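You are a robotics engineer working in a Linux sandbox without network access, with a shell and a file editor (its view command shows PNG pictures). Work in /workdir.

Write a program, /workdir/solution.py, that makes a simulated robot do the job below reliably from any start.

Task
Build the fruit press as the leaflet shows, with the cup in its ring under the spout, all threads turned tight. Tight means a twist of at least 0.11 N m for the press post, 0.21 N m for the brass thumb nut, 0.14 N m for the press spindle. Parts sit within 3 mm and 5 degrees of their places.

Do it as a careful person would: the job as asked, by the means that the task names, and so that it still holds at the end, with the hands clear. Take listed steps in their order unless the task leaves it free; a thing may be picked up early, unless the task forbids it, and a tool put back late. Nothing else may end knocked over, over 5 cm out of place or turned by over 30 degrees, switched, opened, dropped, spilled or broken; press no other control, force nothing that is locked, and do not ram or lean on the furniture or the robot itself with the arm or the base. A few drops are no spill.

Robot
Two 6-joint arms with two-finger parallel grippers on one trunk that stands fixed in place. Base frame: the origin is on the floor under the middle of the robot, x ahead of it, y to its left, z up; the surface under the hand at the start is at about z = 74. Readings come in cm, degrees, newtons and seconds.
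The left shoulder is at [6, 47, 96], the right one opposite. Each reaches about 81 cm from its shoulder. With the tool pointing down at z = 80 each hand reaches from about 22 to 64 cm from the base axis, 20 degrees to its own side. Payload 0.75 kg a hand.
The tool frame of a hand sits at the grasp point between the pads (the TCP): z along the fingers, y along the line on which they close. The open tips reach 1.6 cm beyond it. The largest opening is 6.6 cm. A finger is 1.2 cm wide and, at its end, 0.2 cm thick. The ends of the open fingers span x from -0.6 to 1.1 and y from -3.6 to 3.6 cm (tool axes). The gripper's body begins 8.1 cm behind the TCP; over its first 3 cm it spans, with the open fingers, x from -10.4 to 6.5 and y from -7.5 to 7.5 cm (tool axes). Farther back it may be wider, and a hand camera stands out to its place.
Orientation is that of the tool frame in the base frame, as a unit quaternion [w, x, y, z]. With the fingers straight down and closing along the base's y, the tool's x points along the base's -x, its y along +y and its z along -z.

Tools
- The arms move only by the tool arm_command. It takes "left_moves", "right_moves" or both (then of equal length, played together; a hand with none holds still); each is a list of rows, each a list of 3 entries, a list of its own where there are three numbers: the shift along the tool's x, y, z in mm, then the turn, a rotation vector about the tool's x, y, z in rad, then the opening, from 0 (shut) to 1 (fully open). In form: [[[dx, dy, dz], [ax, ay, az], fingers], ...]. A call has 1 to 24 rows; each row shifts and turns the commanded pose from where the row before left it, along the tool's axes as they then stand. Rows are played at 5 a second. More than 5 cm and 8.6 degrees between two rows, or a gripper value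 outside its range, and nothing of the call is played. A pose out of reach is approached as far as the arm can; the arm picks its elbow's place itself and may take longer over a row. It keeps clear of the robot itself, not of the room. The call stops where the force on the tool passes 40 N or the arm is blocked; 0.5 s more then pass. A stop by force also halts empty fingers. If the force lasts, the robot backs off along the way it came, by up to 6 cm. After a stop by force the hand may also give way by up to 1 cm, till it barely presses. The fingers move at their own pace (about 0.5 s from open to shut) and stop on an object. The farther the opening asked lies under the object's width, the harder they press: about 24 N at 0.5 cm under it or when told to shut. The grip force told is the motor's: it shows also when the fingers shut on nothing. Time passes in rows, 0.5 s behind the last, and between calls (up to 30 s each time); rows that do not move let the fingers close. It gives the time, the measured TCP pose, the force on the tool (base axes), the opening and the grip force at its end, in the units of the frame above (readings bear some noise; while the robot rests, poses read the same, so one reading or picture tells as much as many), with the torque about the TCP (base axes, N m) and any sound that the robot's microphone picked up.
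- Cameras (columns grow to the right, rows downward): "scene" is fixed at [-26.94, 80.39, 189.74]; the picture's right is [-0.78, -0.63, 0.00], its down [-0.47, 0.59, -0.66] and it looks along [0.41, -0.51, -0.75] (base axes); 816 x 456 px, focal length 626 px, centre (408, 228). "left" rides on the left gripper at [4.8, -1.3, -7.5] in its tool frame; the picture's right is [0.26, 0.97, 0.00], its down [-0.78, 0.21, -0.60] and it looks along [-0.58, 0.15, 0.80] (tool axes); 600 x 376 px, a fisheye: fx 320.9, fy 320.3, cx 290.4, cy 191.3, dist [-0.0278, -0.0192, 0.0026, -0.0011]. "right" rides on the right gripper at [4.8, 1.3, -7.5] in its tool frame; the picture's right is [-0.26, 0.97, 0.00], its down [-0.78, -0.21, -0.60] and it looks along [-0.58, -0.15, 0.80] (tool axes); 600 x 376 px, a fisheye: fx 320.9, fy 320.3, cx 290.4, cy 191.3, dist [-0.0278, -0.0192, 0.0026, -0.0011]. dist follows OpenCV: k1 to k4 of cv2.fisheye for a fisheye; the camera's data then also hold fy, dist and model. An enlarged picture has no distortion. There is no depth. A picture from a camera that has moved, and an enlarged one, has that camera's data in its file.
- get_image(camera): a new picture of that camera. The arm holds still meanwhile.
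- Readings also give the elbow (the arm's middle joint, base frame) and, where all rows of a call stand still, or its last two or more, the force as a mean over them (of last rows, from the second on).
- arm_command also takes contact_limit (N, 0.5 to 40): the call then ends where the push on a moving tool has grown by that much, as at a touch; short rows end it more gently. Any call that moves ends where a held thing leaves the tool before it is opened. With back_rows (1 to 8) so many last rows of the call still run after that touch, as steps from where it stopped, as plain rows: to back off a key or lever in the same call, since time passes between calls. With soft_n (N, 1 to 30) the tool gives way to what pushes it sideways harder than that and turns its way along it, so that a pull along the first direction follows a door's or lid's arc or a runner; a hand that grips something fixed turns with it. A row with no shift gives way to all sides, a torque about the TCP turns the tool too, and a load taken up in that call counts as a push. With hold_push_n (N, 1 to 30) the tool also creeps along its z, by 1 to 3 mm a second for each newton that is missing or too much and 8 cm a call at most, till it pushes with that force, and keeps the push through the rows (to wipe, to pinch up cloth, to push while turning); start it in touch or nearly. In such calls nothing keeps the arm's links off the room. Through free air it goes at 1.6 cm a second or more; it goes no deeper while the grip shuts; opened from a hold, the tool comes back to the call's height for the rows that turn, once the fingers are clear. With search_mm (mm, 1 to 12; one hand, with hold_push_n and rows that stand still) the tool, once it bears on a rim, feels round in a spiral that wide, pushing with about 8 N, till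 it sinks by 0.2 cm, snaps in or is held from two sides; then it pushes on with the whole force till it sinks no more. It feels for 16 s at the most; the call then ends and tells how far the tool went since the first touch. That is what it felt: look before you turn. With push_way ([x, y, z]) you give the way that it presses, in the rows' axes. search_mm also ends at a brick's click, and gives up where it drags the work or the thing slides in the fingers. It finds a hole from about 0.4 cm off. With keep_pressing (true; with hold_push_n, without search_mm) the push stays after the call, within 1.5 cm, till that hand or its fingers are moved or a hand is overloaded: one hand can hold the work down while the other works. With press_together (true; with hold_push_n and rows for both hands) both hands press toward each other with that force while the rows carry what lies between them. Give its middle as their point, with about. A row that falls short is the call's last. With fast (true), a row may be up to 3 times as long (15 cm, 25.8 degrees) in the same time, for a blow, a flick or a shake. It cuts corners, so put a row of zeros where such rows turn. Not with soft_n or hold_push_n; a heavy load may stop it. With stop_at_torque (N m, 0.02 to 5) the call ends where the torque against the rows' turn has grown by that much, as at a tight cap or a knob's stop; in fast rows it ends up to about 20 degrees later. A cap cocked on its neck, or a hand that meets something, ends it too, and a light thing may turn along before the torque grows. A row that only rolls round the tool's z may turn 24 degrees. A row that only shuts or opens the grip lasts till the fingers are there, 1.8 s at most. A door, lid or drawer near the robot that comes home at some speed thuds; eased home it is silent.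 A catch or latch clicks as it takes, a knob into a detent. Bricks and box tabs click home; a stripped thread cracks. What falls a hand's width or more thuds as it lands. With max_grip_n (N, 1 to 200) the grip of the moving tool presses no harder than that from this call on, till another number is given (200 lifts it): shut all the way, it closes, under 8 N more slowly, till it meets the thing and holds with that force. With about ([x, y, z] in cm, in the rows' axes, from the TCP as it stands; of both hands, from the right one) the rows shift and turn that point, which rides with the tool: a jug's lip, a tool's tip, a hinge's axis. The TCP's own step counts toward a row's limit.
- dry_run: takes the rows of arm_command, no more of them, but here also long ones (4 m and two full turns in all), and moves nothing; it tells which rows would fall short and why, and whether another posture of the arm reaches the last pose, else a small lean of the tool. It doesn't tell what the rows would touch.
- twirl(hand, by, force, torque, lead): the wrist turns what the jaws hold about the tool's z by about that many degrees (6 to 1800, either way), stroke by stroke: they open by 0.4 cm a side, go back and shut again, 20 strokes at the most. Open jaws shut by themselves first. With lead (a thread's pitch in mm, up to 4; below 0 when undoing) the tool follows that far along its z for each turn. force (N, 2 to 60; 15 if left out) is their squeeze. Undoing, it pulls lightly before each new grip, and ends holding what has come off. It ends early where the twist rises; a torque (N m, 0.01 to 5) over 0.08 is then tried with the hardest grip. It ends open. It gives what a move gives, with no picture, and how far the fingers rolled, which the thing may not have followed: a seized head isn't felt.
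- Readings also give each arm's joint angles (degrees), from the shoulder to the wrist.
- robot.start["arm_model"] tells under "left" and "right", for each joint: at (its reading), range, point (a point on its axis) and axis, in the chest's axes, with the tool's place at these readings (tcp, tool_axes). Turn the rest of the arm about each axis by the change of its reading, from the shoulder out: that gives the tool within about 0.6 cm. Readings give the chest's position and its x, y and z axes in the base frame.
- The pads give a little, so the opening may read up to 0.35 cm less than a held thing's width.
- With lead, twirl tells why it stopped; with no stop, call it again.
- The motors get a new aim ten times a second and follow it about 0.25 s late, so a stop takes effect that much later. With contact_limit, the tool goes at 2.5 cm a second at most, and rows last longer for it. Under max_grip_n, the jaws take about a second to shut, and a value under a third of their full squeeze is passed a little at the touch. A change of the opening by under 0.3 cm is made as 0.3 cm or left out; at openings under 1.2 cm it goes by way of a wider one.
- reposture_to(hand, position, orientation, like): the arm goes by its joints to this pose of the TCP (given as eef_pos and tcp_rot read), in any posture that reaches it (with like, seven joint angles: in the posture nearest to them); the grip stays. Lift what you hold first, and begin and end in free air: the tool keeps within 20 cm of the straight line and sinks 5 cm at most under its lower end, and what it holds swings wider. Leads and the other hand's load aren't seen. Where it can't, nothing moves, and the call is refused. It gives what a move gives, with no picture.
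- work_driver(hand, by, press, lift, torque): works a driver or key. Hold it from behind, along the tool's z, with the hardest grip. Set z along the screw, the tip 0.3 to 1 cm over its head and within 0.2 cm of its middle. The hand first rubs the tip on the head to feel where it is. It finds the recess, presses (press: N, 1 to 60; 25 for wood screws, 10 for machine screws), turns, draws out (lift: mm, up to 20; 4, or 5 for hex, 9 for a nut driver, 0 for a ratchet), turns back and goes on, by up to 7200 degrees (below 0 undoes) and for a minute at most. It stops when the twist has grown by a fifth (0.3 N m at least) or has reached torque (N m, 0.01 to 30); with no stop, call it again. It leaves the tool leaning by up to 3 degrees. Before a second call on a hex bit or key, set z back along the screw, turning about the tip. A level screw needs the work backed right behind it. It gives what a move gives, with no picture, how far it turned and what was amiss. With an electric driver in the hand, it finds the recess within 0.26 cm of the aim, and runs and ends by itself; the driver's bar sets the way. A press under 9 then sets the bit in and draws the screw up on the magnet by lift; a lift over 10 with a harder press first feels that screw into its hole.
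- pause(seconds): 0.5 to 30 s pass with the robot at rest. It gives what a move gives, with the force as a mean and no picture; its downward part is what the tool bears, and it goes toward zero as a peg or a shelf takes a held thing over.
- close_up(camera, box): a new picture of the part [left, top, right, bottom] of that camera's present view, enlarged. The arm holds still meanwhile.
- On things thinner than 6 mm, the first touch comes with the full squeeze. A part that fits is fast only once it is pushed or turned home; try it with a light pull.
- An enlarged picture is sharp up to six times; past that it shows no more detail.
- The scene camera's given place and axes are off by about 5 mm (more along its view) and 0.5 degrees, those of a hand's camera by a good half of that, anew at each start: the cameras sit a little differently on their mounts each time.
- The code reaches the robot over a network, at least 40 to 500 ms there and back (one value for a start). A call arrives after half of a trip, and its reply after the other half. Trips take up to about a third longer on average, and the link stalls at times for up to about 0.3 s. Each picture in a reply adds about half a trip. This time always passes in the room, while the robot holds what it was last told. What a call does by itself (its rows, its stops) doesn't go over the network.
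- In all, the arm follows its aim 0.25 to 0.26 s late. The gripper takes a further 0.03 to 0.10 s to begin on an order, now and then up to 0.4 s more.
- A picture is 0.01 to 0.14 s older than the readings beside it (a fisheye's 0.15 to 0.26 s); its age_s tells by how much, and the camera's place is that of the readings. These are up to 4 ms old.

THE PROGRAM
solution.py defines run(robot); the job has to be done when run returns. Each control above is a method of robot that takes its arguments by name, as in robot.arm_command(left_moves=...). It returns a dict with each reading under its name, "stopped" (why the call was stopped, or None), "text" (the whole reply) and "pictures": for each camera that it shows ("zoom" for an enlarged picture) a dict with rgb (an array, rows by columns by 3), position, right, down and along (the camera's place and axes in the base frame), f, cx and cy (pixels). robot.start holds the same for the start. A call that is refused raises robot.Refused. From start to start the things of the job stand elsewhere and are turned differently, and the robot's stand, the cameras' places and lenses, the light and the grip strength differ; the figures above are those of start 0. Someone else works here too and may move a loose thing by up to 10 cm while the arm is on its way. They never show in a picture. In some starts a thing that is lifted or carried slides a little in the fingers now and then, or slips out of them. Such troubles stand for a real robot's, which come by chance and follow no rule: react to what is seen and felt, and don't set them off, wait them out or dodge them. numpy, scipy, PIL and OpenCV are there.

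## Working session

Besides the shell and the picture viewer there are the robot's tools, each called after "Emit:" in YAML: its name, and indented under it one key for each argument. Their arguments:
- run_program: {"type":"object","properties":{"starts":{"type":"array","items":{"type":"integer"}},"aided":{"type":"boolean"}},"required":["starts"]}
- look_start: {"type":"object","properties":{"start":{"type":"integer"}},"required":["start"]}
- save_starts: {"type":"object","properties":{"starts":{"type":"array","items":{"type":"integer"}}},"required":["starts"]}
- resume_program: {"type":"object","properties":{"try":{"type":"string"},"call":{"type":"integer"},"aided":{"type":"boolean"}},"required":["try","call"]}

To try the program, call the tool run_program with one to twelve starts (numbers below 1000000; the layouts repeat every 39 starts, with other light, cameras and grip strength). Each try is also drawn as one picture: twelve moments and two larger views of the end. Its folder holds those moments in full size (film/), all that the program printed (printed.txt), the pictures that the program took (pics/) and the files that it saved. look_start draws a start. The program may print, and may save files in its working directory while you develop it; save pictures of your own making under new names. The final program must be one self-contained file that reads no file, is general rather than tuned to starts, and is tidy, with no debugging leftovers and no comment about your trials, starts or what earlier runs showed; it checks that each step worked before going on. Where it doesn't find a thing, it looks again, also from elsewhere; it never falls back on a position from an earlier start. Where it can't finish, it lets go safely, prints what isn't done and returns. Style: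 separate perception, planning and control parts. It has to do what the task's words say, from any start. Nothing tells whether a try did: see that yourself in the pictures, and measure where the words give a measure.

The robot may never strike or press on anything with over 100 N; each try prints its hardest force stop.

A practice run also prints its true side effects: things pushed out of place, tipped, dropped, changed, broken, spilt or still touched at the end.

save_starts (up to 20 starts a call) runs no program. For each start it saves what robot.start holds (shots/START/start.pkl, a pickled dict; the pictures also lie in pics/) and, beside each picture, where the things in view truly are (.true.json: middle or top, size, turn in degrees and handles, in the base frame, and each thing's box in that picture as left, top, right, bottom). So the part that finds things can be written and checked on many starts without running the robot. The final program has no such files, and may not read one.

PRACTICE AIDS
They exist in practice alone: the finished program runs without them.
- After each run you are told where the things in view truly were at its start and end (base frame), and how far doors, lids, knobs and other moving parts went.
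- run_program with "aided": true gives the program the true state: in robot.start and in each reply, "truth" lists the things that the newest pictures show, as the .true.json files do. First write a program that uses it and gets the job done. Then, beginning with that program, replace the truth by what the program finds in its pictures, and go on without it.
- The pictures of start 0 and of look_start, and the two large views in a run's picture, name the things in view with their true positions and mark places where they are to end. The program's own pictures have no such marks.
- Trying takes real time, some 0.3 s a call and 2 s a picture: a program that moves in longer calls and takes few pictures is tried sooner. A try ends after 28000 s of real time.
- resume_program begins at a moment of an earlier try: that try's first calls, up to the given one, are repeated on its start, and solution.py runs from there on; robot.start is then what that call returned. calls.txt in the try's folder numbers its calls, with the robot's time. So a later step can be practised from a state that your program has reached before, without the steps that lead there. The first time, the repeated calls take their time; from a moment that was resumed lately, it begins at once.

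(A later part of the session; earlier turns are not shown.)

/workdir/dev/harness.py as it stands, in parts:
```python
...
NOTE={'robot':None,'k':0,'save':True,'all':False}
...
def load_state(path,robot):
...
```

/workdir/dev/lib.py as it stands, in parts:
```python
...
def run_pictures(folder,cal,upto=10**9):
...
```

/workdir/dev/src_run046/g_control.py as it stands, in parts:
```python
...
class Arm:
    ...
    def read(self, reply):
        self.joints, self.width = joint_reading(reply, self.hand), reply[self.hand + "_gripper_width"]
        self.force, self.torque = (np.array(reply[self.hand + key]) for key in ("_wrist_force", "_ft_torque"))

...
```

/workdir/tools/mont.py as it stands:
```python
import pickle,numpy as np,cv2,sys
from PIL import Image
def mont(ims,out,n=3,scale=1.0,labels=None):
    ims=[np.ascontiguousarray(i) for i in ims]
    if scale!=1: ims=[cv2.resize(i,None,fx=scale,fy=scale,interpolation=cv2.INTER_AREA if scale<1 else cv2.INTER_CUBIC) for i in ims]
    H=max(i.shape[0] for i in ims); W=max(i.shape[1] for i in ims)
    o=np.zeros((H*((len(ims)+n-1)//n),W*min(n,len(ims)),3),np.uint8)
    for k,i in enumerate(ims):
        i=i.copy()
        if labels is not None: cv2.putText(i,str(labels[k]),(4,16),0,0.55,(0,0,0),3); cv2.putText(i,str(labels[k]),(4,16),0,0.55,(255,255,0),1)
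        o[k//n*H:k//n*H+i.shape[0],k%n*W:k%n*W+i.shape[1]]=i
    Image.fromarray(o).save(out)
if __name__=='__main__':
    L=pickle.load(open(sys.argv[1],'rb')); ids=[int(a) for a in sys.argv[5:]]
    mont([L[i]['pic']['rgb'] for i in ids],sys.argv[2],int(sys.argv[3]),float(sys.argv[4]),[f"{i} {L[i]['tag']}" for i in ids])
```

```bash
cd /workdir; cat dev/harness.py; cat dev/lib.py; grep -n "def likely_places" -A48 src/d_vision.py; grep -n "def spindle_shape" -B2 -A28 src/c_parts.py; grep -n "def colour_shares" -A22 src/d_vision.py
```

```text
"""dev: logging proxy. exec'd after the src modules."""
import pickle,time,os,glob,json
class Logged:
    def __init__(s,robot,base=0):
        s.__dict__.update(_r=robot,calls=[],start=robot.start,Refused=robot.Refused,base=base,t=robot.start.get('t',0),last=robot.start)
    def __getattr__(s,name):
        if name.startswith('_'): raise AttributeError(name)
        f=getattr(s._r,name)
        def call(**kw):
            r=f(**kw); e={k:v for k,v in r.items() if k!='pictures'}
            e['pictures']={c:{**p,'rgb':cv2.imencode('.png',p['rgb'],[cv2.IMWRITE_PNG_COMPRESSION,1])[1]} for c,p in (r.get('pictures') or {}).items()}
            s.calls.append(name); s.t=r.get('t',s.t); s.last=r
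            with open('calls.pkl','ab') as o: pickle.dump((name,kw,e),o)
            if r.get('stopped'): print(' STOP',s.n,r['stopped'].split('): ')[-1].replace('the force on the tool passed its limit at','F').replace('the ','')[:22],end='; ')
            if r.get('heard'): print(' HEARD',s.n,r['heard'],end='; ')
            return r
        return call
    @property
    def n(s): return s.base+len(s.calls)
def read_calls(folder):
    out=[]
    with open(folder+'/calls.pkl','rb') as f:
        while True:
            try: out.append(pickle.load(f))
            except EOFError: return out
def unpack(e): return {**e,'pictures':{c:{**p,'rgb':cv2.imdecode(p['rgb'],1)} for c,p in e['pictures'].items()}}
NOTE={'robot':None,'k':0,'save':True,'all':False}
def note(*words,show=None,quiet=False,**values):
    r=NOTE['robot']; f=lambda v:('%.2f'%v if isinstance(v,float) else str(v.round(2) if isinstance(v,np.ndarray) else v))
    line=f"[{r.n if r else ''}] "+' '.join(map(str,words))+' '+' '.join(k+'='+f(v) for k,v in values.items())
    if show is not None and NOTE['save']:
        NOTE['k']+=1; os.makedirs('show',exist_ok=True); pic=show[0]; im=pic.rgb.copy()
        for shape,frame in zip(show[1::2],show[2::2]):
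            P=shape.outline(moved(inv(frame),pic.camera[:3,3]))[0]; P=P[pic.shows(frame,P,shape.solids)]
            for u in pic.pixels(moved(inv(pic.camera)@frame,P)): cv2.circle(im,tuple(np.round(u*16).astype(int).tolist()),14,(0,255,255),-1,cv2.LINE_AA,4)
        cv2.drawContours(im,cv2.findContours(pic.covered,cv2.RETR_EXTERNAL,cv2.CHAIN_APPROX_SIMPLE)[0],-1,(255,0,255),1)
        cv2.imwrite('show/%04d_%s.jpg'%(r.n if r else NOTE['k'],'_'.join(map(str,words)).replace(' ','')),im[...,::-1],[cv2.IMWRITE_JPEG_QUALITY,88])
    if NOTE['save']:
        with open('notes.txt','a') as o: o.write(line+'\n')
    if NOTE['all']: print(line)
def save_state(job,name):
    r=job.robot
    class P(pickle.Pickler):
        def persistent_id(s,o):
            if o is r: return 'robot'
            if isinstance(o,Zoom): return 'zoom'
            for k,v in globals().items():
                if isinstance(v,Shape) and v is o: return k
            if isinstance(o,Target):
                for k,(_,t) in enumerate(STEPS):
                    if t is o: return k
        def reducer_override(s,o):
            if type(o).__name__ in ('Job','Arm','World','Eyes','Part','Calibration','Chain'): return (dict,(),None,None,iter({**o.__dict__,'__cls':type(o).__name__}.items()))
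            if isinstance(o,Picture) and o is not job.eyes.scene: return (type(None),())
            if isinstance(o,Picture): return (dict,(),None,None,iter({'__cls':'Picture',**{k:getattr(o,k) for k in ('stated','focal','centre','size')}}.items()))
            if isinstance(o,tuple) and hasattr(o,'_fields'): return (dict,([('__nt',type(o).__name__),('v',list(o))],))
            return NotImplemented
    os.makedirs('state',exist_ok=True)
    with open(f'state/{r.n}_{name}.pkl','wb') as f: P(f).dump(job)
def load_state(path,robot):
    class U(pickle.Unpickler):
        def persistent_load(s,k): return STEPS[k][1] if isinstance(k,int) else robot if k=='robot' else Zoom(pickle.load(open('/workdir/shots/0/start.pkl','rb'))['pictures']['left']) if k=='zoom' else globals()[k]
    memo={}
    def fix(o):
        if id(o) in memo: return memo[id(o)]
        if isinstance(o,dict) and '__cls' in o:
            n=memo[id(o)]=object.__new__(globals()[o['__cls']]); n.__dict__.update({k:fix(v) for k,v in o.items() if k!='__cls'}); o['__cls']=='Part' and n.__dict__.setdefault('failures',dict.fromkeys(SIDES,0)); return n
        if isinstance(o,dict) and '__nt' in o: return globals()[o['__nt']](*map(fix,o['v']))
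        if isinstance(o,dict): n=memo[id(o)]={}; n.update({k:fix(v) for k,v in o.items()}); return n
        if isinstance(o,list): n=memo[id(o)]=[]; n.extend(map(fix,o)); return n
        return o
    root=U(open(path,'rb')).load(); return fix(root)
def true_things(reply):
    t=reply['truth']; t=t.get('scene',t) if isinstance(t,dict) else t
    return t['things'] if isinstance(t,dict) else t
def put_truth(W,things):
    by={}
    for o in things: by.setdefault(o['name'],[]).append(o)
    for name,p in (('basket hoop',W.hoop),('pressing ram',W.ram),('press yoke',W.yoke),('enamel juice cup',W.cup)):
        if name in by: o=by[name][0]; W.put(p,standing(*o['centre'][:2],74,o['yaw']+(0 if name!='basket hoop' else 0)))
    if len(by.get('oak stave',[]))==10: W.put(W.stave_rack,standing(*np.mean([o['centre'] for o in by['oak stave']],0)[:2],74,by['oak stave'][0]['yaw']))
    if 'press post' in by: o=by['press post'][0]; W.put(W.post_rack,standing(*o['centre'][:2],74,o['yaw'])@shift(10.5))
def pack_picture(p):
    d={k:v for k,v in p.__dict__.items() if k not in('light','colours','rgb','covered','loads')}
    return d,cv2.imencode('.png',p.rgb,[cv2.IMWRITE_PNG_COMPRESSION,1])[1],cv2.imencode('.png',p.covered)[1]
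def unpack_picture(t):
    p=object.__new__(Picture); p.__dict__.update(t[0]); p.rgb=cv2.imdecode(t[1],1); p.covered=cv2.imdecode(t[2],0)
    p.light=cv2.GaussianBlur((p.rgb/np.float32(128))**np.float32(2.2),(0,0),0.8); return p
def dump_case(tag,pictures,**kw):
    if NOTE['save']:
        os.makedirs('cases',exist_ok=True); r=NOTE['robot']
        pickle.dump(dict(kw,pictures=[pack_picture(p) for p in pictures]),open('cases/%04d_%s.pkl'%(r.n,tag.replace(' ','')),'wb'))
def load_case(path):
    c=pickle.load(open(path,'rb')); c['pictures']=[unpack_picture(t) for t in c['pictures']]; return c
_measure=Eyes.measure
def _dumping_measure(s,part,pictures,guess,*a,**k):
    out=_measure(s,part,pictures,guess,*a,**k); arm=[x for x in s.arms.values() if x.load is part]
    dump_case(('held_' if arm else 'placed_')+part.name,pictures,guess=guess,args=a,out=out,tool=arm[0].tool if arm else None,press=s.world.press); return out
Eyes.measure=_dumping_measure
_loose=Eyes.measure_loose
def _dumping_loose(s,part,pictures,guess):
    out=_loose(s,part,pictures,guess); dump_case('loose_'+part.name,pictures,guess=guess,out=out,press=s.world.press); return out
Eyes.measure_loose=_dumping_loose
class Replay:
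    class Refused(Exception): pass
    class End(Exception): pass
    def __init__(s,folder,n): s.log=read_calls(folder); s.n=n; s.last=unpack(s.log[n-1][2]); s.start=s.last
    def __getattr__(s,name):
        if name.startswith('_'): raise AttributeError(name)
        def call(**kw):
            if s.n>=len(s.log) or s.log[s.n][0]!=name: raise s.End(f'{s.n} {name}')
            s.n+=1; s.last=unpack(s.log[s.n-1][2]); return s.last
        return call
def replay(folder,state):
    path=glob.glob(folder+'/state/'+state+'*')[0]
    r=NOTE['robot']=Replay(folder,int(os.path.basename(path).split('_')[0])); return r,load_state(path,r)
"""dev: loads the src modules into one namespace, plus drawing helpers"""
import glob,sys,pickle,json,time
sys.path.insert(0,'/workdir/tools')
for _f in sorted(glob.glob('/workdir/src/*.py')): exec(compile(open(_f).read(),_f,'exec'))
from mont import mont
np.set_printoptions(suppress=True,linewidth=200,precision=2)
def load(s): return pickle.load(open(f'/workdir/shots/{s}/start.pkl','rb'))
def truth(s,cam='scene'): return json.load(open(glob.glob(f'/workdir/shots/{s}/pics/*{cam}.true.json')[0]))
def draw(pic,items,s=1.0,colour=(0,255,255),crop=None):
    im=cv2.resize(pic.rgb,None,fx=s,fy=s,interpolation=cv2.INTER_CUBIC); allu=[]
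    for shape,frame in items:
        P=shape.outline(moved(inv(frame),pic.camera[:3,3]))[0]; P=P[pic.shows(frame,P,shape.solids)]
        for u in (pic.pixels(moved(inv(pic.camera)@frame,P))+0.5)*s-0.5:
            cv2.circle(im,tuple(np.round(u*16).astype(int)),12,colour,-1,cv2.LINE_AA,4); allu.append(u)
    cs,_=cv2.findContours(cv2.resize(pic.covered,None,fx=s,fy=s),cv2.RETR_EXTERNAL,cv2.CHAIN_APPROX_SIMPLE); cv2.drawContours(im,cs,-1,(255,0,255),1)
    if crop and allu:
        c=np.mean([np.min(allu,0),np.max(allu,0)],0); im=cv2.getRectSubPix(im,(crop,crop),tuple(map(float,np.round(c)+.5*(1-crop%2))))
    return im
exec(open('/workdir/dev/harness.py').read())
def run_pictures(folder,cal,upto=10**9):
    out=[]
    for i,(n,kw,e) in enumerate(read_calls(folder)[:upto]):
        if 'left_joint angles' in e: last=e
        if n=='close_up' and kw['camera'] in SIDES:
            h=kw['camera']; p=Picture(unpack(e)['pictures']['zoom']); p.hand,p.joints,p.n,p.reply=h,joint_reading(last,h),i+1,last
            p.camera=cal.chains[h].camera(p.joints); p.robot_solids=[]; p.anchored=None; p.loads=[]
            for sign in (1,-1): p.cover(moved(inv(cal.chains[h].mount), finger_corners(last[h+'_gripper_width'], sign, (1.7, -4.4, -5.6))), 0.012 * p.focal)
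            out.append(p)
    return out

def calibrated(name):
    mounts,press,S=pickle.load(open('/workdir/dev/sight2.pkl','rb'))[name]; cal=Calibration(mounts); cal.expect(press[:2,3],2)
    for s in S: cal.add(*s[:4])
    return cal
179:def likely_places(picture, shape, area, yaws=None, level=TABLE, cell=0.3, count=4):
180-    """Poses at which an upright shape may stand in the area (middle, half sizes), judged by key edges and colours.
181-
182-    The picture is laid flat at each height that matters, so that moving the shape only shifts its pattern."""
183-    keys = shape.keys[np.linspace(0, len(shape.keys) - 1, min(len(shape.keys), 110)).astype(int)]
184-    spots = np.array([point for _, point in shape.spots])
185-    border = int(norm(np.vstack([keys[:, :2], spots[:, :2]]), axis=1).max() / cell) + 2
186-    middle, half = np.asarray(area[0][:2]), (np.ones(2) * area[1] / cell).astype(int)
187-    x, y = np.meshgrid(*(middle[i] + cell * np.arange(-half[i] - border, half[i] + border + 1) for i in (0, 1)))
188-    soft = cv2.GaussianBlur(picture.rgb, (0, 0), max(0.5, 0.45 * cell * picture.focal / norm(picture.camera[:3, 3] - [*middle, level])))
189-    layers = {}
190-
191-    def layer(z):
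192-        if z not in layers:
193-            at = picture.pixels(moved(inv(picture.camera), np.stack([x, y, 0 * x + level + z], -1))).astype(np.float32)
194-            hidden = cv2.dilate(cv2.remap(picture.covered, at, None, cv2.INTER_NEAREST, borderValue=1), np.ones((3, 3)))
195-            flat = cv2.remap(soft, at, None, cv2.INTER_LINEAR).astype(np.float32)
196-            slopes = cv2.Sobel(flat, -1, 1, 0) / 8, cv2.Sobel(flat, -1, 0, 1) / 8
197-            across = [np.abs(slopes[1] * math.cos(a) - slopes[0] * math.sin(a)).max(2) for a in np.arange(8) * np.pi / 8]
198-            maps = {k: cv2.GaussianBlur((across[k] - across[k - 4]) / (across[k] + across[k - 4] + 4), (0, 0), 0.6)
199-                    for k in range(8)}
200-            maps.update({name: cv2.remap(picture.colours[name], at, None, cv2.INTER_LINEAR) / np.float32(255) - 0.7
201-                         for name in {name for name, _ in shape.spots}})
202-            layers[z] = {name: np.where(hidden, np.float32(0), values) for name, values in maps.items()}
203-        return layers[z]
204-
205-    yaws = (np.arange(0, shape.period, 4.0) if shape.period else [0.0]) if yaws is None else yaws
206-    scores = np.zeros((len(yaws), 2 * half[1] + 1, 2 * half[0] + 1), np.float32)
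207-    for score, yaw in zip(scores, yaws):
208-        ways = np.round((np.degrees(np.arctan2(keys[:, 4], keys[:, 3])) + yaw) / 22.5).astype(int) % 8
209-        for points, names in ((keys[:, :3], ways), (spots, [name for name, _ in shape.spots])):
210-            total = np.zeros_like(score)
211-            for (u, v), z, name in zip(np.round(moved(turn("z", yaw), points)[:, :2] / cell).astype(int) + border,
212-                                       np.round(points[:, 2] * 2) / 2, names):
213-                total += layer(z)[name][v:v + score.shape[0], u:u + score.shape[1]]
214-            score += total / len(points)
215-    best, turned, places = scores.max(0), scores.argmax(0), []
216-    for _ in range(count):
217-        v, u = np.unravel_index(best.argmax(), best.shape)
218-        if best[v, u] > 0:
219-            places.append((best[v, u], standing(*(middle + cell * ([u, v] - half)), level, yaws[turned[v, u]])))
220-        cv2.circle(best, (int(u), int(v)), int(1.5 / cell), -1.0, -1)
221-    return places
222-
223-
224-def fisheye_slopes(lens, pixels):
225-    """The directions, as slopes against the camera's axis, in which pixels of a hand's camera look."""
226-    plain = (pixels - [lens["cx"], lens["cy"]]) / [lens["f"], lens["fy"]]
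227-    bent = angle = norm(plain, axis=-1, keepdims=True) + 1e-9
341-
342-
343:def spindle_shape(shine=0):
344-    """With shine, the metal is taken to be brighter than the shade that surrounds it on the bench."""
345-    shape = Shape(0.4, 180, weight=0.8, least_support=0.35)
346-    shape.side(0.68, (0.15, 6.9), sign=shine)
347-    shape.circle(0.48, 0)
348-    shape.side(1.29, (6.95, 9.05), sign=-shine)
349-    for z in (6.9, 9.1):
350-        shape.circle(1.17, z)
351-    for side in (1, -1):
352-        shape.side(0.49, (1.3, 4.13), frame=shift(z=BAR_HEIGHT) @ turn("y", side * 90), sign=shine)
353-        shape.circle(0.42, 4.17, frame=shift(z=BAR_HEIGHT) @ turn("y", side * 90))
354-    for z in (7.5, 8.5):
355-        shape.paint("dark", [(x, 0) for x in both(0.6)], z)
356-    if shine:
357-        shape.paint("metal", [(x, 0) for x in (*both(2.4), *both(3.4))], BAR_HEIGHT)
358-        shape.spots += [("metal", z * UP) for z in (1, 2.5, 4, 5.5)]
359-        return shape
360-    shape.grip(2.6, (0, 0, BAR_HEIGHT + 0.15), np.arange(-30, 31, 15), TOP_TILTS, 1.1)
361-    for z, cost in ((5.4, 0.7), (4.0, 1.2), (2.6, 2.5)):
362-        shape.grip(1.4, (0, 0, z), np.arange(0, 180, 15), ALL_TILTS, 0.45, cost)
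363-    shape.grip(1.0, (0, 0, 3.0), np.arange(0, 180, 15), ALL_TILTS, 0.4, 3.0, shift(z=BAR_HEIGHT) @ turn("y", 90))
364-    shape.lying, shape.rests = spindle_shape(shine=1), [shift(-5, 0, 0.65) @ turn("y", 85) @ turn("z", 90)]
365-    shape.stance = shape.rests[0]
366-    return shape
367-
368-
369-def leaflet_shape():
370-    shape, lean = Shape(1.5), turn("y", 30)
371-    shape.solids += [block((0, 0.3), both(21), (0, 29.7), lean), block((6, 17), both(21), (0, 10))]
168:def colour_shares(picture, shape, frame, slack=0):
169-    """For each colour of a posed shape, the share of its visible spots that have it, within some pixels."""
170-    points, shares = np.array([point for _, point in shape.spots]), {}
171-    pixels = picture.pixels(moved(inv(picture.camera) @ frame, points)).round().astype(int)
172-    for (colour, _), (x, y), shown in zip(shape.spots, pixels, picture.shows(frame, points)):
173-        if shown:
174-            patch = picture.colours[colour][max(0, y - slack):y + slack + 1, max(0, x - slack):x + slack + 1]
175-            shares.setdefault(colour, []).append(patch.max() / 255)
176-    return {colour: np.mean(values) for colour, values in shares.items()}
177-
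178-
179-def likely_places(picture, shape, area, yaws=None, level=TABLE, cell=0.3, count=4):
180-    """Poses at which an upright shape may stand in the area (middle, half sizes), judged by key edges and colours.
181-
182-    The picture is laid flat at each height that matters, so that moving the shape only shifts its pattern."""
183-    keys = shape.keys[np.linspace(0, len(shape.keys) - 1, min(len(shape.keys), 110)).astype(int)]
184-    spots = np.array([point for _, point in shape.spots])
185-    border = int(norm(np.vstack([keys[:, :2], spots[:, :2]]), axis=1).max() / cell) + 2
186-    middle, half = np.asarray(area[0][:2]), (np.ones(2) * area[1] / cell).astype(int)
187-    x, y = np.meshgrid(*(middle[i] + cell * np.arange(-half[i] - border, half[i] + border + 1) for i in (0, 1)))
188-    soft = cv2.GaussianBlur(picture.rgb, (0, 0), max(0.5, 0.45 * cell * picture.focal / norm(picture.camera[:3, 3] - [*middle, level])))
189-    layers = {}
190-
```

```bash
cd /workdir; export OMP_NUM_THREADS=1 OPENBLAS_NUM_THREADS=1; cat runs/048_start297/notes.txt | grep -v "press " ; cat > dev/t140.py <<'E'
exec(open('/workdir/dev/lib.py').read())
NOTE['save']=False
run=sys.argv[1]; folder='/workdir/runs/'+run
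job=load_state(sorted(glob.glob(folder+'/state/*stucksurvey*'),key=lambda p:int(os.path.basename(p).split('_')[0]))[0],None)
P=[p for p in run_pictures(folder,job.calibration,97) if p.n>43]
print([(p.n,p.hand) for p in P])
side=sys.argv[2]
ims=[p.rgb for p in P if p.hand==side]
w=600
ims=[cv2.resize(i,(w,int(i.shape[0]*w/i.shape[1]))) for i in ims]
h=max(i.shape[0] for i in ims)
ims=[np.pad(i,((0,h-i.shape[0]),(0,0),(0,0))) for i in ims]
while len(ims)%4: ims.append(ims[0]*0)
cv2.imwrite('/tmp/m.png',np.vstack([np.hstack(ims[k:k+4]) for k in range(0,len(ims),4)])[...,::-1])
print(P[0].rgb.shape)
E
python dev/t140.py 048_start279 right
```

```text
[47] scene support=0.90 err=[ 0.77 -1.17  1.1  -0.01 -0.   -0.01]
[72] search stave rack supports=[0.75]
[72] found at=[57.91 42.07 73.98] yaw=96.21 lean=0.12
[72] search post rack supports=[0.57]
[72] found at=[ 48.12 -20.16  73.92] yaw=92.49 lean=0.12
[72] search hoop supports=[0.59]
[72] found at=[ 61.84 -15.33  73.83] yaw=0.67 lean=0.29
[72] search ram supports=[0.76]
[72] found at=[44.   34.99 73.9 ] yaw=-0.00 lean=0.07
[72] search yoke supports=[0.7]
[72] found at=[ 37.86 -22.92  73.89] yaw=90.71 lean=0.05
[72] search cup supports=[0.67]
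[72] found at=[76.7  34.16 74.14] yaw=-0.00 lean=0.20
[72] search leaflet supports=[0.29]
[72] found at=[ 90.04 -17.7   74.06] yaw=-14.11 lean=0.10
[72] search spindle supports=[0.06 0.23]
[72] found at=[ 58.95 -11.3   74.53] yaw=-17.33 lean=82.94
[101] search leaflet supports=[0.53]
[101] found at=[ 77.47 -20.83  74.08] yaw=-14.10 lean=0.23
[101] search spindle supports=[0.06 0.22]
[101] found at=[ 66.25 -12.51  74.71] yaw=-105.21 lean=85.26
[105] loose spindle supports=[0.19 0.15] counts=[94. 99.] err=[ -0.11  -0.9   -0.2   -0.06 -10.31  -3.32] lean=84.03
[105] trouble the spindle is not found 
[109] scene support=0.90 err=[ 0.77 -1.18  1.1  -0.01 -0.   -0.01]
[134] search spindle supports=[0.23 0.22]
[134] found at=[ 49.51 -20.94  74.46] yaw=92.60 lean=1.54
[163] search spindle supports=[0.3  0.22]
[163] found at=[ 49.49 -20.73  74.46] yaw=92.53 lean=1.47
[167] loose spindle supports=[0.32 0.09] counts=[58. 82.] err=[-0.14 -0.48 -0.37 -2.66  4.91 -0.52] lean=4.60
[167] trouble the spindle is not found 
[170] scene support=0.90 err=[ 0.77 -1.18  1.1  -0.01 -0.   -0.01]
[195] search spindle supports=[0.07 0.24]
[195] found at=[ 58.89 -11.37  74.53] yaw=-17.22 lean=83.42
[224] search spindle supports=[0.07 0.23]
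[224] found at=[ 59.13 -10.81  74.97] yaw=-20.78 lean=87.21
[228] loose spindle supports=[0.15 0.13] counts=[107. 107.] err=[-0.06  0.21  0.34  3.9   1.71  5.4 ] lean=90.80
[(45, 'left'), (47, 'left'), (49, 'left'), (51, 'left'), (53, 'left'), (57, 'right'), (59, 'right'), (61, 'right'), (63, 'right'), (65, 'right'), (70, 'left'), (72, 'left'), (74, 'left'), (76, 'left'), (78, 'left'), (82, 'right'), (84, 'right'), (86, 'right'), (88, 'right'), (90, 'right')]
(600, 600, 3)
```

View /tmp/m.png

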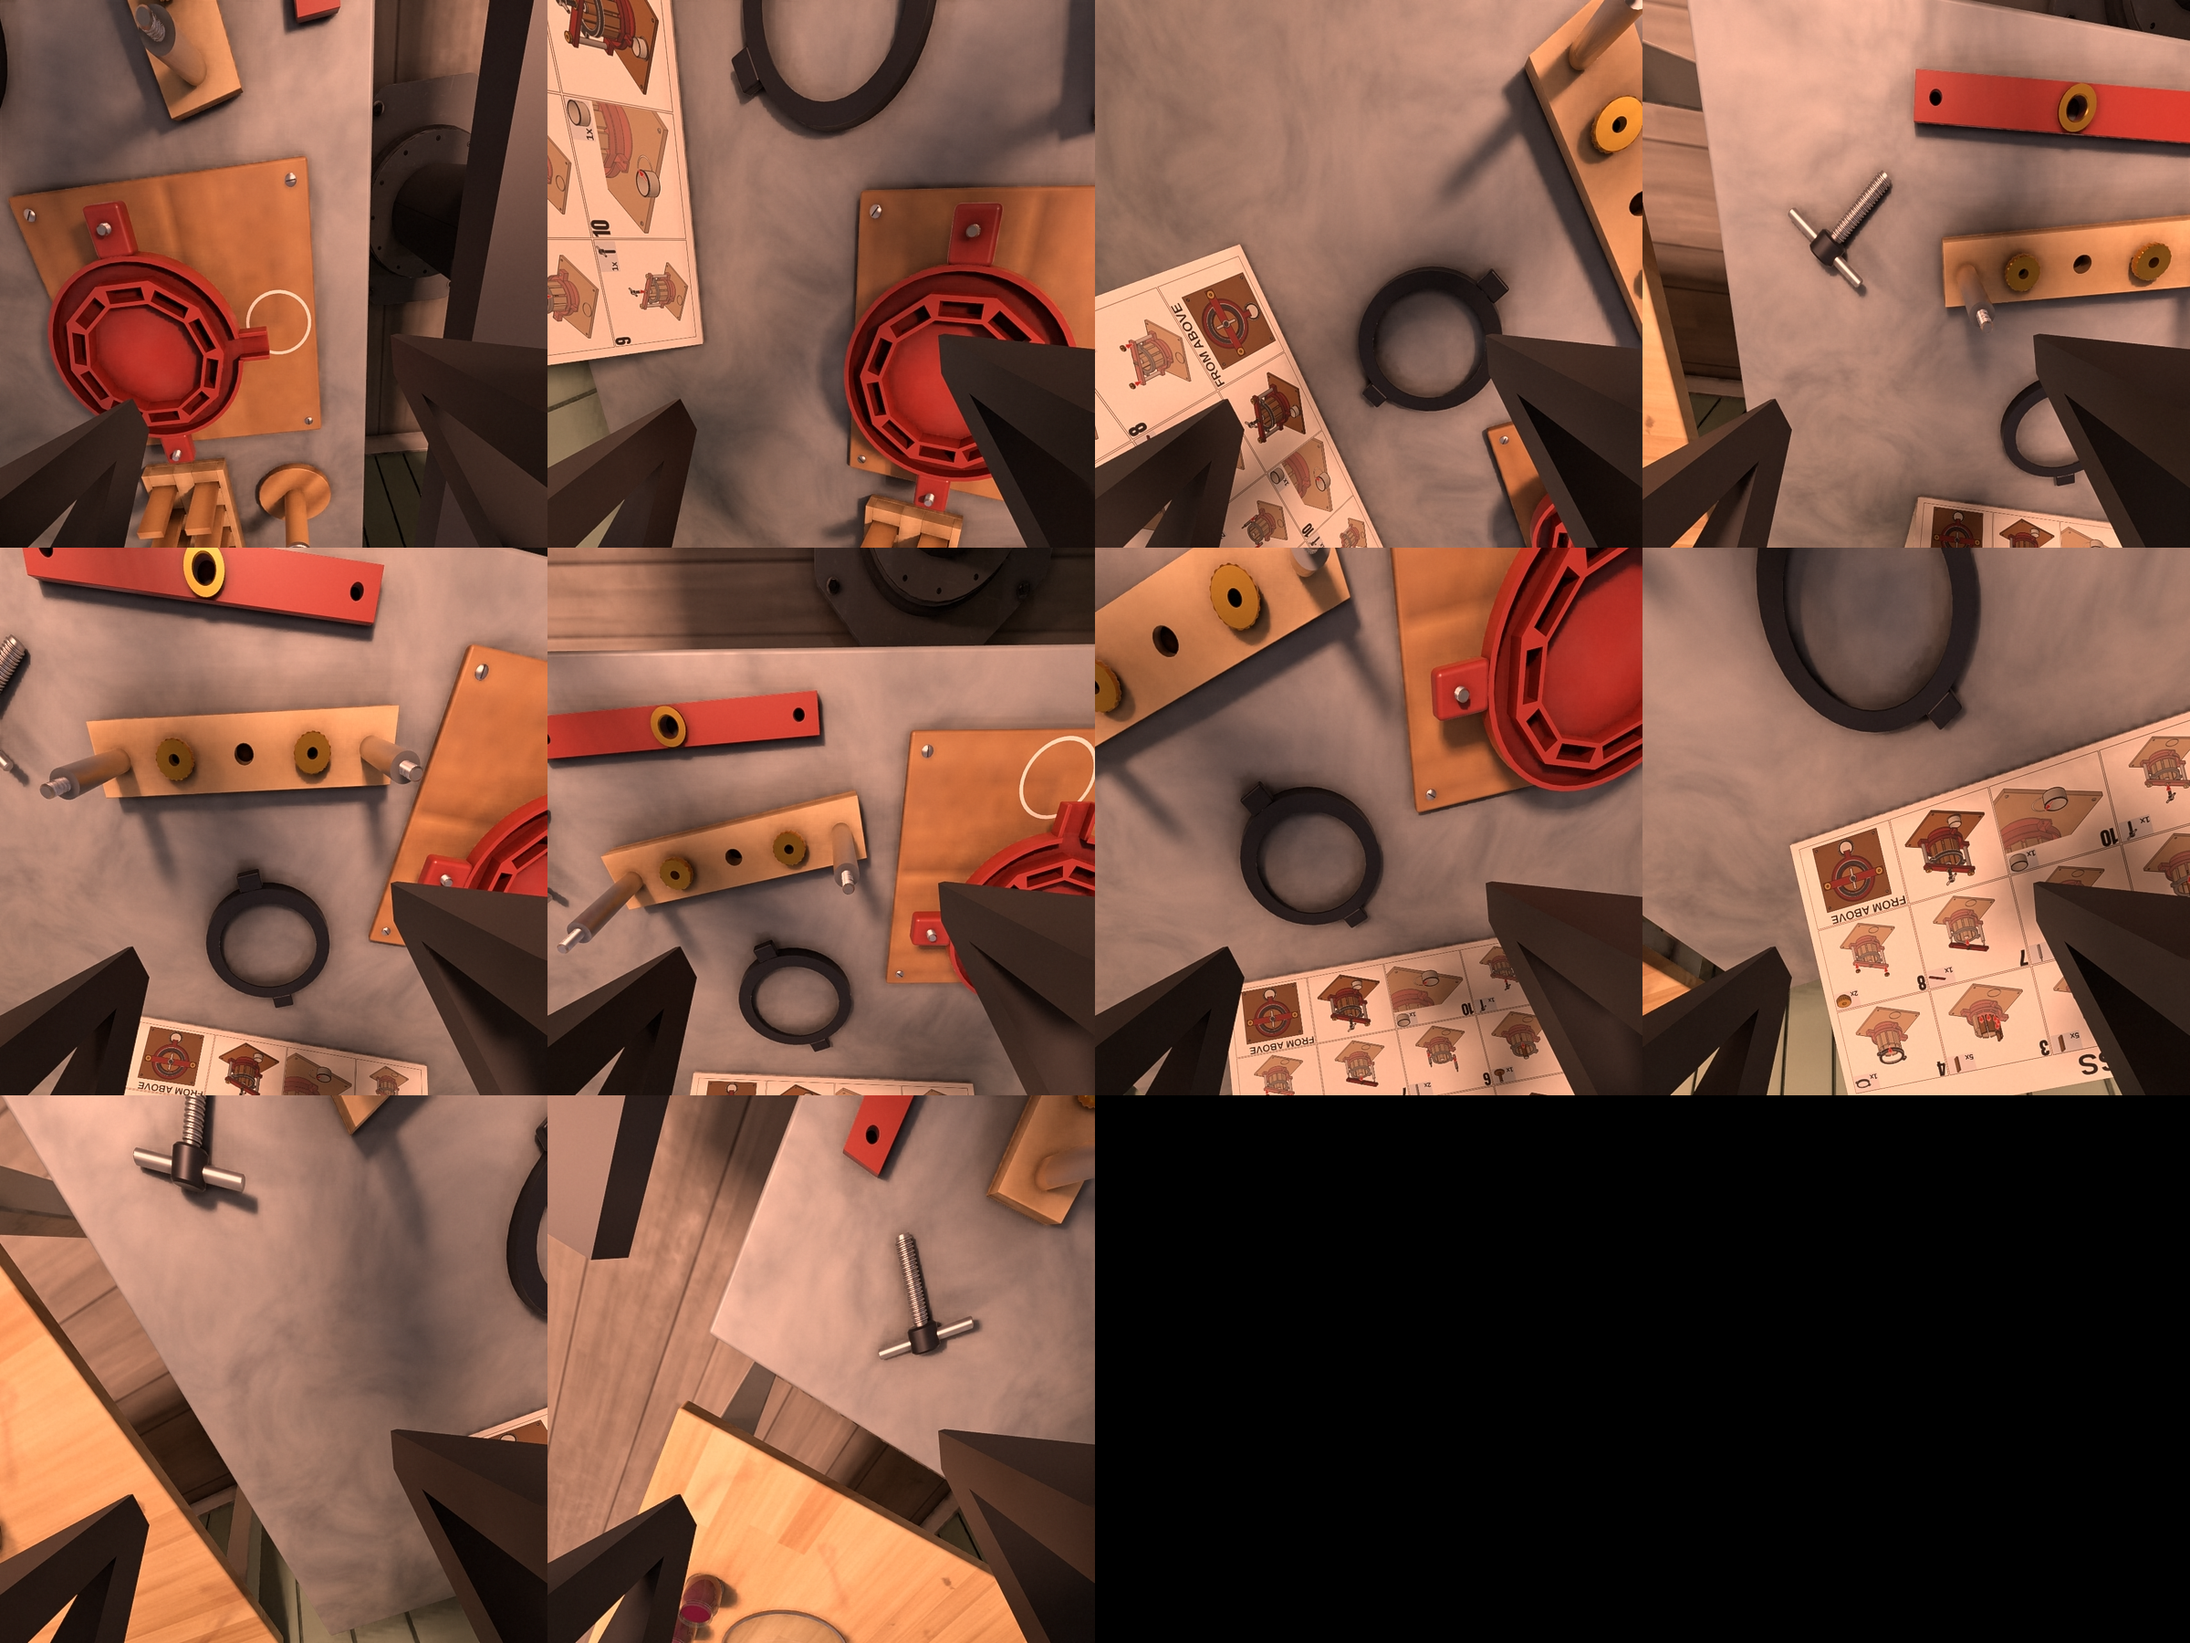

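```bash
cd /workdir; sed -n 1,167p src/d_vision.py
```

```text
# ======================================================================================================================
# Perception: from pictures to poses
# ======================================================================================================================

Fit = namedtuple("Fit", "pose information support seen")


class Picture:
    """A pinhole picture, the pose of its camera, and what is known to stand in the way."""

    def __init__(self, data):
        self.rgb = data["rgb"]
        self.stated = pose(data["position"], squared_up(np.stack([data["right"], data["down"], data["along"]], 1)))
        self.camera = self.stated
        self.focal, self.centre = data["f"], np.array([data["cx"], data["cy"]]) - 0.5
        self.size = np.array(self.rgb.shape[1::-1])
        self.covered = np.zeros(self.rgb.shape[:2], np.uint8)
        self.hiders = []
        self.light = cv2.GaussianBlur((self.rgb / np.float32(128)) ** np.float32(2.2), (0, 0), 0.8)

    def pixels(self, points):
        """Where points that are given in the camera's frame lie in the picture."""
        return points[..., :2] / points[..., 2:].clip(0.3) * self.focal + self.centre

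    def cover(self, corners, margin):
        """Marks the hull of some points, given in the camera's frame, as hiding what lies behind it."""
        hull = cv2.convexHull(self.pixels(corners).clip(-2e4, 2e4).astype(np.int32))
        cv2.fillConvexPoly(self.covered, hull, 1)
        cv2.polylines(self.covered, [hull], True, 1, 2 * max(1, round(margin)))

    def shows(self, frame, points, solids=()):
        """Which points of a part with this pose and these solids can be seen."""
        local = moved(inv(self.camera) @ frame, points)
        pixels = self.pixels(local)
        shown = (local[:, 2] > 1) & (pixels > 4).all(1) & (pixels < self.size - 5).all(1)
        shown[shown] = self.covered[pixels[shown, 1].astype(int), pixels[shown, 0].astype(int)] == 0
        obstacles = placed(frame, solids) + self.hiders
        if obstacles and shown.any():
            shown[shown] = ~Solids(obstacles).hide(self.camera[:3, 3], moved(frame, points[shown]))
        return shown

    def colours(self):
        """How well each pixel passes for each colour that the parts have, from 0 to 255."""
        rgb = cv2.GaussianBlur(self.rgb, (0, 0), 1.0).astype(np.float32) + 4
        ratios = np.log(rgb[..., :2] / rgb[..., 1:])
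        grey = (np.abs(ratios).max(2) < 0.2) & (rgb[..., 1] > 70) & (self.covered == 0)
        bench = np.median(rgb[grey], 0) if grey.sum() > 500 else np.full(3, 130.0)
        red, green, blue = np.moveaxis(np.log(rgb / bench), 2, 0)

        def above(value, low, high):
            return ((value - low) / (high - low)).clip(0, 1).astype(np.float32)

        warm, reddish = above(red - blue, 0.2, 0.4), above(red - 3 * green + 2 * blue, -0.2, 0.1)
        bright = above(np.maximum(red, green), -0.65, -0.4)
        shares = {"red": warm * reddish, "wood": warm * (1 - reddish), "plain": 1 - warm, "light": bright,
                  "brass": warm * above(2 * green - red - blue, 0.17, 0.35),
                  "metal": (1 - warm) * above(cv2.dilate(green, np.ones((3, 3))), -0.45, -0.05),
                  "dark": (1 - warm) * (1 - bright), "paper": above(red - blue, 0.04, 0.1) * above(blue, -0.6, -0.4)}
        return {name: (255 * share).astype(np.uint8) for name, share in shares.items()}

    def profiles(self, pixels, normals, signs, steps):
        """Along the normal of each pixel: how steeply the light changes, and the contrast where that peaks."""
        profile = 0
        for aside in (-1.5, 0, 1.5):
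            at = (pixels + aside * normals[:, ::-1] * [1, -1])[:, None] + normals[:, None] * steps[:, None]
            profile = profile + cv2.remap(self.light, at.astype(np.float32), None, cv2.INTER_LINEAR,
                                          borderMode=cv2.BORDER_REPLICATE) / 3
        slope = np.gradient(profile, steps[1] - steps[0], axis=1)
        strength = np.where(signs[:, None] * slope[..., 0] < 0, 0, norm(slope, axis=2))
        peak = np.zeros(strength.shape, bool)
        peak[:, 1:-1] = (strength[:, 1:-1] >= strength[:, 2:]) & (strength[:, 1:-1] >= strength[:, :-2])
        return strength, peak * strength / np.sqrt(profile.mean(2) + 0.02) * 64

    def edges_across(self, pixels, normals, signs, reach):
        """For each pixel the offset along its normal to the likeliest edge within reach, and that edge's contrast."""
        steps = np.arange(-reach - 0.5, reach + 0.51, 0.5)
        strength, contrast = self.profiles(pixels, normals, signs, steps)
        best = (np.sqrt(contrast) * np.exp(-0.8 * (steps / reach) ** 2)).argmax(1).clip(1, len(steps) - 2)
        before, at, after = (strength[np.arange(len(pixels)), best + k] for k in (-1, 0, 1))
        offsets = steps[best] + (0.25 * (before - after) / np.minimum(before - 2 * at + after, -1e-6)).clip(-0.5, 0.5)
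        return offsets, contrast[np.arange(len(pixels)), best]


def sureness(contrast):
    return ((contrast - 2) / 6).clip(0, 1)


def projected(pictures, shape, frame):
    """The visible edges of a posed shape: for each picture their pixels, normals and signs, and for all of them
    how they move along their normals with a twist of the shape."""
    outlines, rates = [], [np.zeros((0, 6))]
    for picture in pictures:
        view = inv(picture.camera) @ frame
        points, ways, signs = shape.outline(inv(view)[:3, 3])
        shown = picture.shows(frame, points, shape.solids)
        if shown.any():
            points, local = points[shown], moved(view, points[shown])
            pixels = picture.pixels(local)
            along = picture.pixels(local + 0.01 * ways[shown] @ view[:3, :3].T) - pixels
            normals = along[:, ::-1] * [1, -1] / (norm(along, axis=1, keepdims=True) + 1e-12)
            pull = np.c_[normals, -(normals * local[:, :2]).sum(1) / local[:, 2]] * picture.focal / local[:, 2:] @ view[:3, :3]
            outlines.append((picture, pixels, normals, signs[shown]))
            rates.append(np.c_[pull, np.cross(points, pull)])
    return outlines, np.vstack(rates)


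def likely_twists(pictures, shape, guess, doubt, count):
    """Draws twists of a guessed pose from their covariance and breeds those that put most edges on the pictures'."""
    outlines, rates = projected(pictures, shape, guess)
    if len(rates) < 8:
        return [np.zeros(6)]
    scatter = math.sqrt(np.einsum("ni,ij,nj->n", rates, doubt, rates).mean())
    reach, random = int(min(150, 4 * scatter + 6)), np.random.default_rng(0)
    merit = np.vstack([np.sqrt(sureness(picture.profiles(*outline, np.arange(-reach, reach + 1.0))[1]))
                       for picture, *outline in outlines]).astype(np.float32)
    chosen = random.permutation(len(rates))[:220]
    rates, merit = rates[chosen], merit[chosen]
    prior, metric = inv(doubt), rates.T @ rates / len(rates)
    twists = np.vstack([np.zeros(6), 1.3 * random.multivariate_normal(np.zeros(6), doubt, 3000)])
    for blur in np.geomspace(max(2.0, scatter / 3.5), 1.5, 4):
        soft = np.max([np.roll(merit, k, 1) * (1 - (k / (1.8 * blur)) ** 2) for k in range(-int(1.8 * blur), int(1.8 * blur) + 1)], 0)
        soft -= 0.7 * soft.mean(1, keepdims=True)
        columns = (twists @ rates.T + reach + 0.5).astype(int).clip(0, 2 * reach)
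        scores = soft[np.arange(len(rates)), columns].mean(1) - np.einsum("ni,ij,nj->n", twists, prior, twists) / 250
        best = twists[np.argsort(-scores)[:60]]
        steps = random.multivariate_normal(np.zeros(6), inv(4 * prior + 10 * metric / blur ** 2), (24, len(best)))
        twists = np.vstack([best, *(best + steps)])
    distinct = [best[0]]
    for twist in best:
        if len(distinct) < count and all((twist - other) @ metric @ (twist - other) > 6 for other in distinct):
            distinct.append(twist)
    return distinct


def refine(pictures, shape, guess, prior, frame):
    """Moves a shape from a pose that is nearly right till its edges lie on the pictures'."""
    for reach in (6, 4.5, 3.5, 2.5, 2):
        outlines, rates = projected(pictures, shape, frame)
        if not outlines:
            return Fit(frame, np.zeros((6, 6)), 0.0, 0)
        offsets, contrast = np.hstack([picture.edges_across(*outline, reach) for picture, *outline in outlines])
        twist, known = np.zeros(6), to_twist(inv(guess) @ frame)
        for width in (0.7, 0.45, 0.3):
            trust = sureness(contrast) / (1 + ((offsets - rates @ twist) / (width * reach)) ** 2) ** 2 / (0.45 * reach) ** 2
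            information = rates.T @ (rates * trust[:, None])
            twist = np.linalg.solve(information + prior, rates.T @ (trust * offsets) - prior @ known)
        frame = frame @ from_twist(twist)
    agreeing = np.sqrt(sureness(contrast)) * np.exp(-0.5 * ((offsets - rates @ twist) / 0.8) ** 2)
    return Fit(frame, information, agreeing.mean(), len(offsets))


def fit_shape(pictures, shape, guess, doubt):
    """The pose in which a shape agrees best with some pictures, given a guess and the covariance of its twist."""
    prior = inv(doubt)

    def merit(fit):
        twist = to_twist(inv(guess) @ fit.pose)
        return fit.support - twist @ prior @ twist / 250

    fits = []
    for twist in likely_twists(pictures, shape, guess, doubt, 3):
        if not fits or max(fit.support for fit in fits) < 0.8:
            fits.append(refine(pictures, shape, guess, prior, guess @ from_twist(twist)))
    return max(fits, key=merit)
```

```bash
cd /workdir; export OMP_NUM_THREADS=1 OPENBLAS_NUM_THREADS=1; sed -i 's/run_pictures(folder,job.calibration,97)/run_pictures(folder,job.calibration,int(sys.argv[3]))/; s/w=600/w=400/' dev/t140.py; python dev/t140.py 048_start297 right 101; grep -n '"metal"' src/*.py
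```

```text
[(49, 'left'), (51, 'left'), (53, 'left'), (55, 'left'), (57, 'left'), (61, 'right'), (63, 'right'), (65, 'right'), (67, 'right'), (69, 'right'), (74, 'left'), (76, 'left'), (78, 'left'), (80, 'left'), (82, 'left'), (86, 'right'), (88, 'right'), (90, 'right'), (92, 'right'), (94, 'right')]
(600, 600, 3)
src/c_parts.py:319:    shape.lying.spots += [("metal", z * UP) for z in (1, 4, 7, 10)]
src/c_parts.py:357:        shape.paint("metal", [(x, 0) for x in (*both(2.4), *both(3.4))], BAR_HEIGHT)
src/c_parts.py:358:        shape.spots += [("metal", z * UP) for z in (1, 2.5, 4, 5.5)]
src/d_vision.py:58:                  "metal": (1 - warm) * above(cv2.dilate(green, np.ones((3, 3))), -0.45, -0.05),
```

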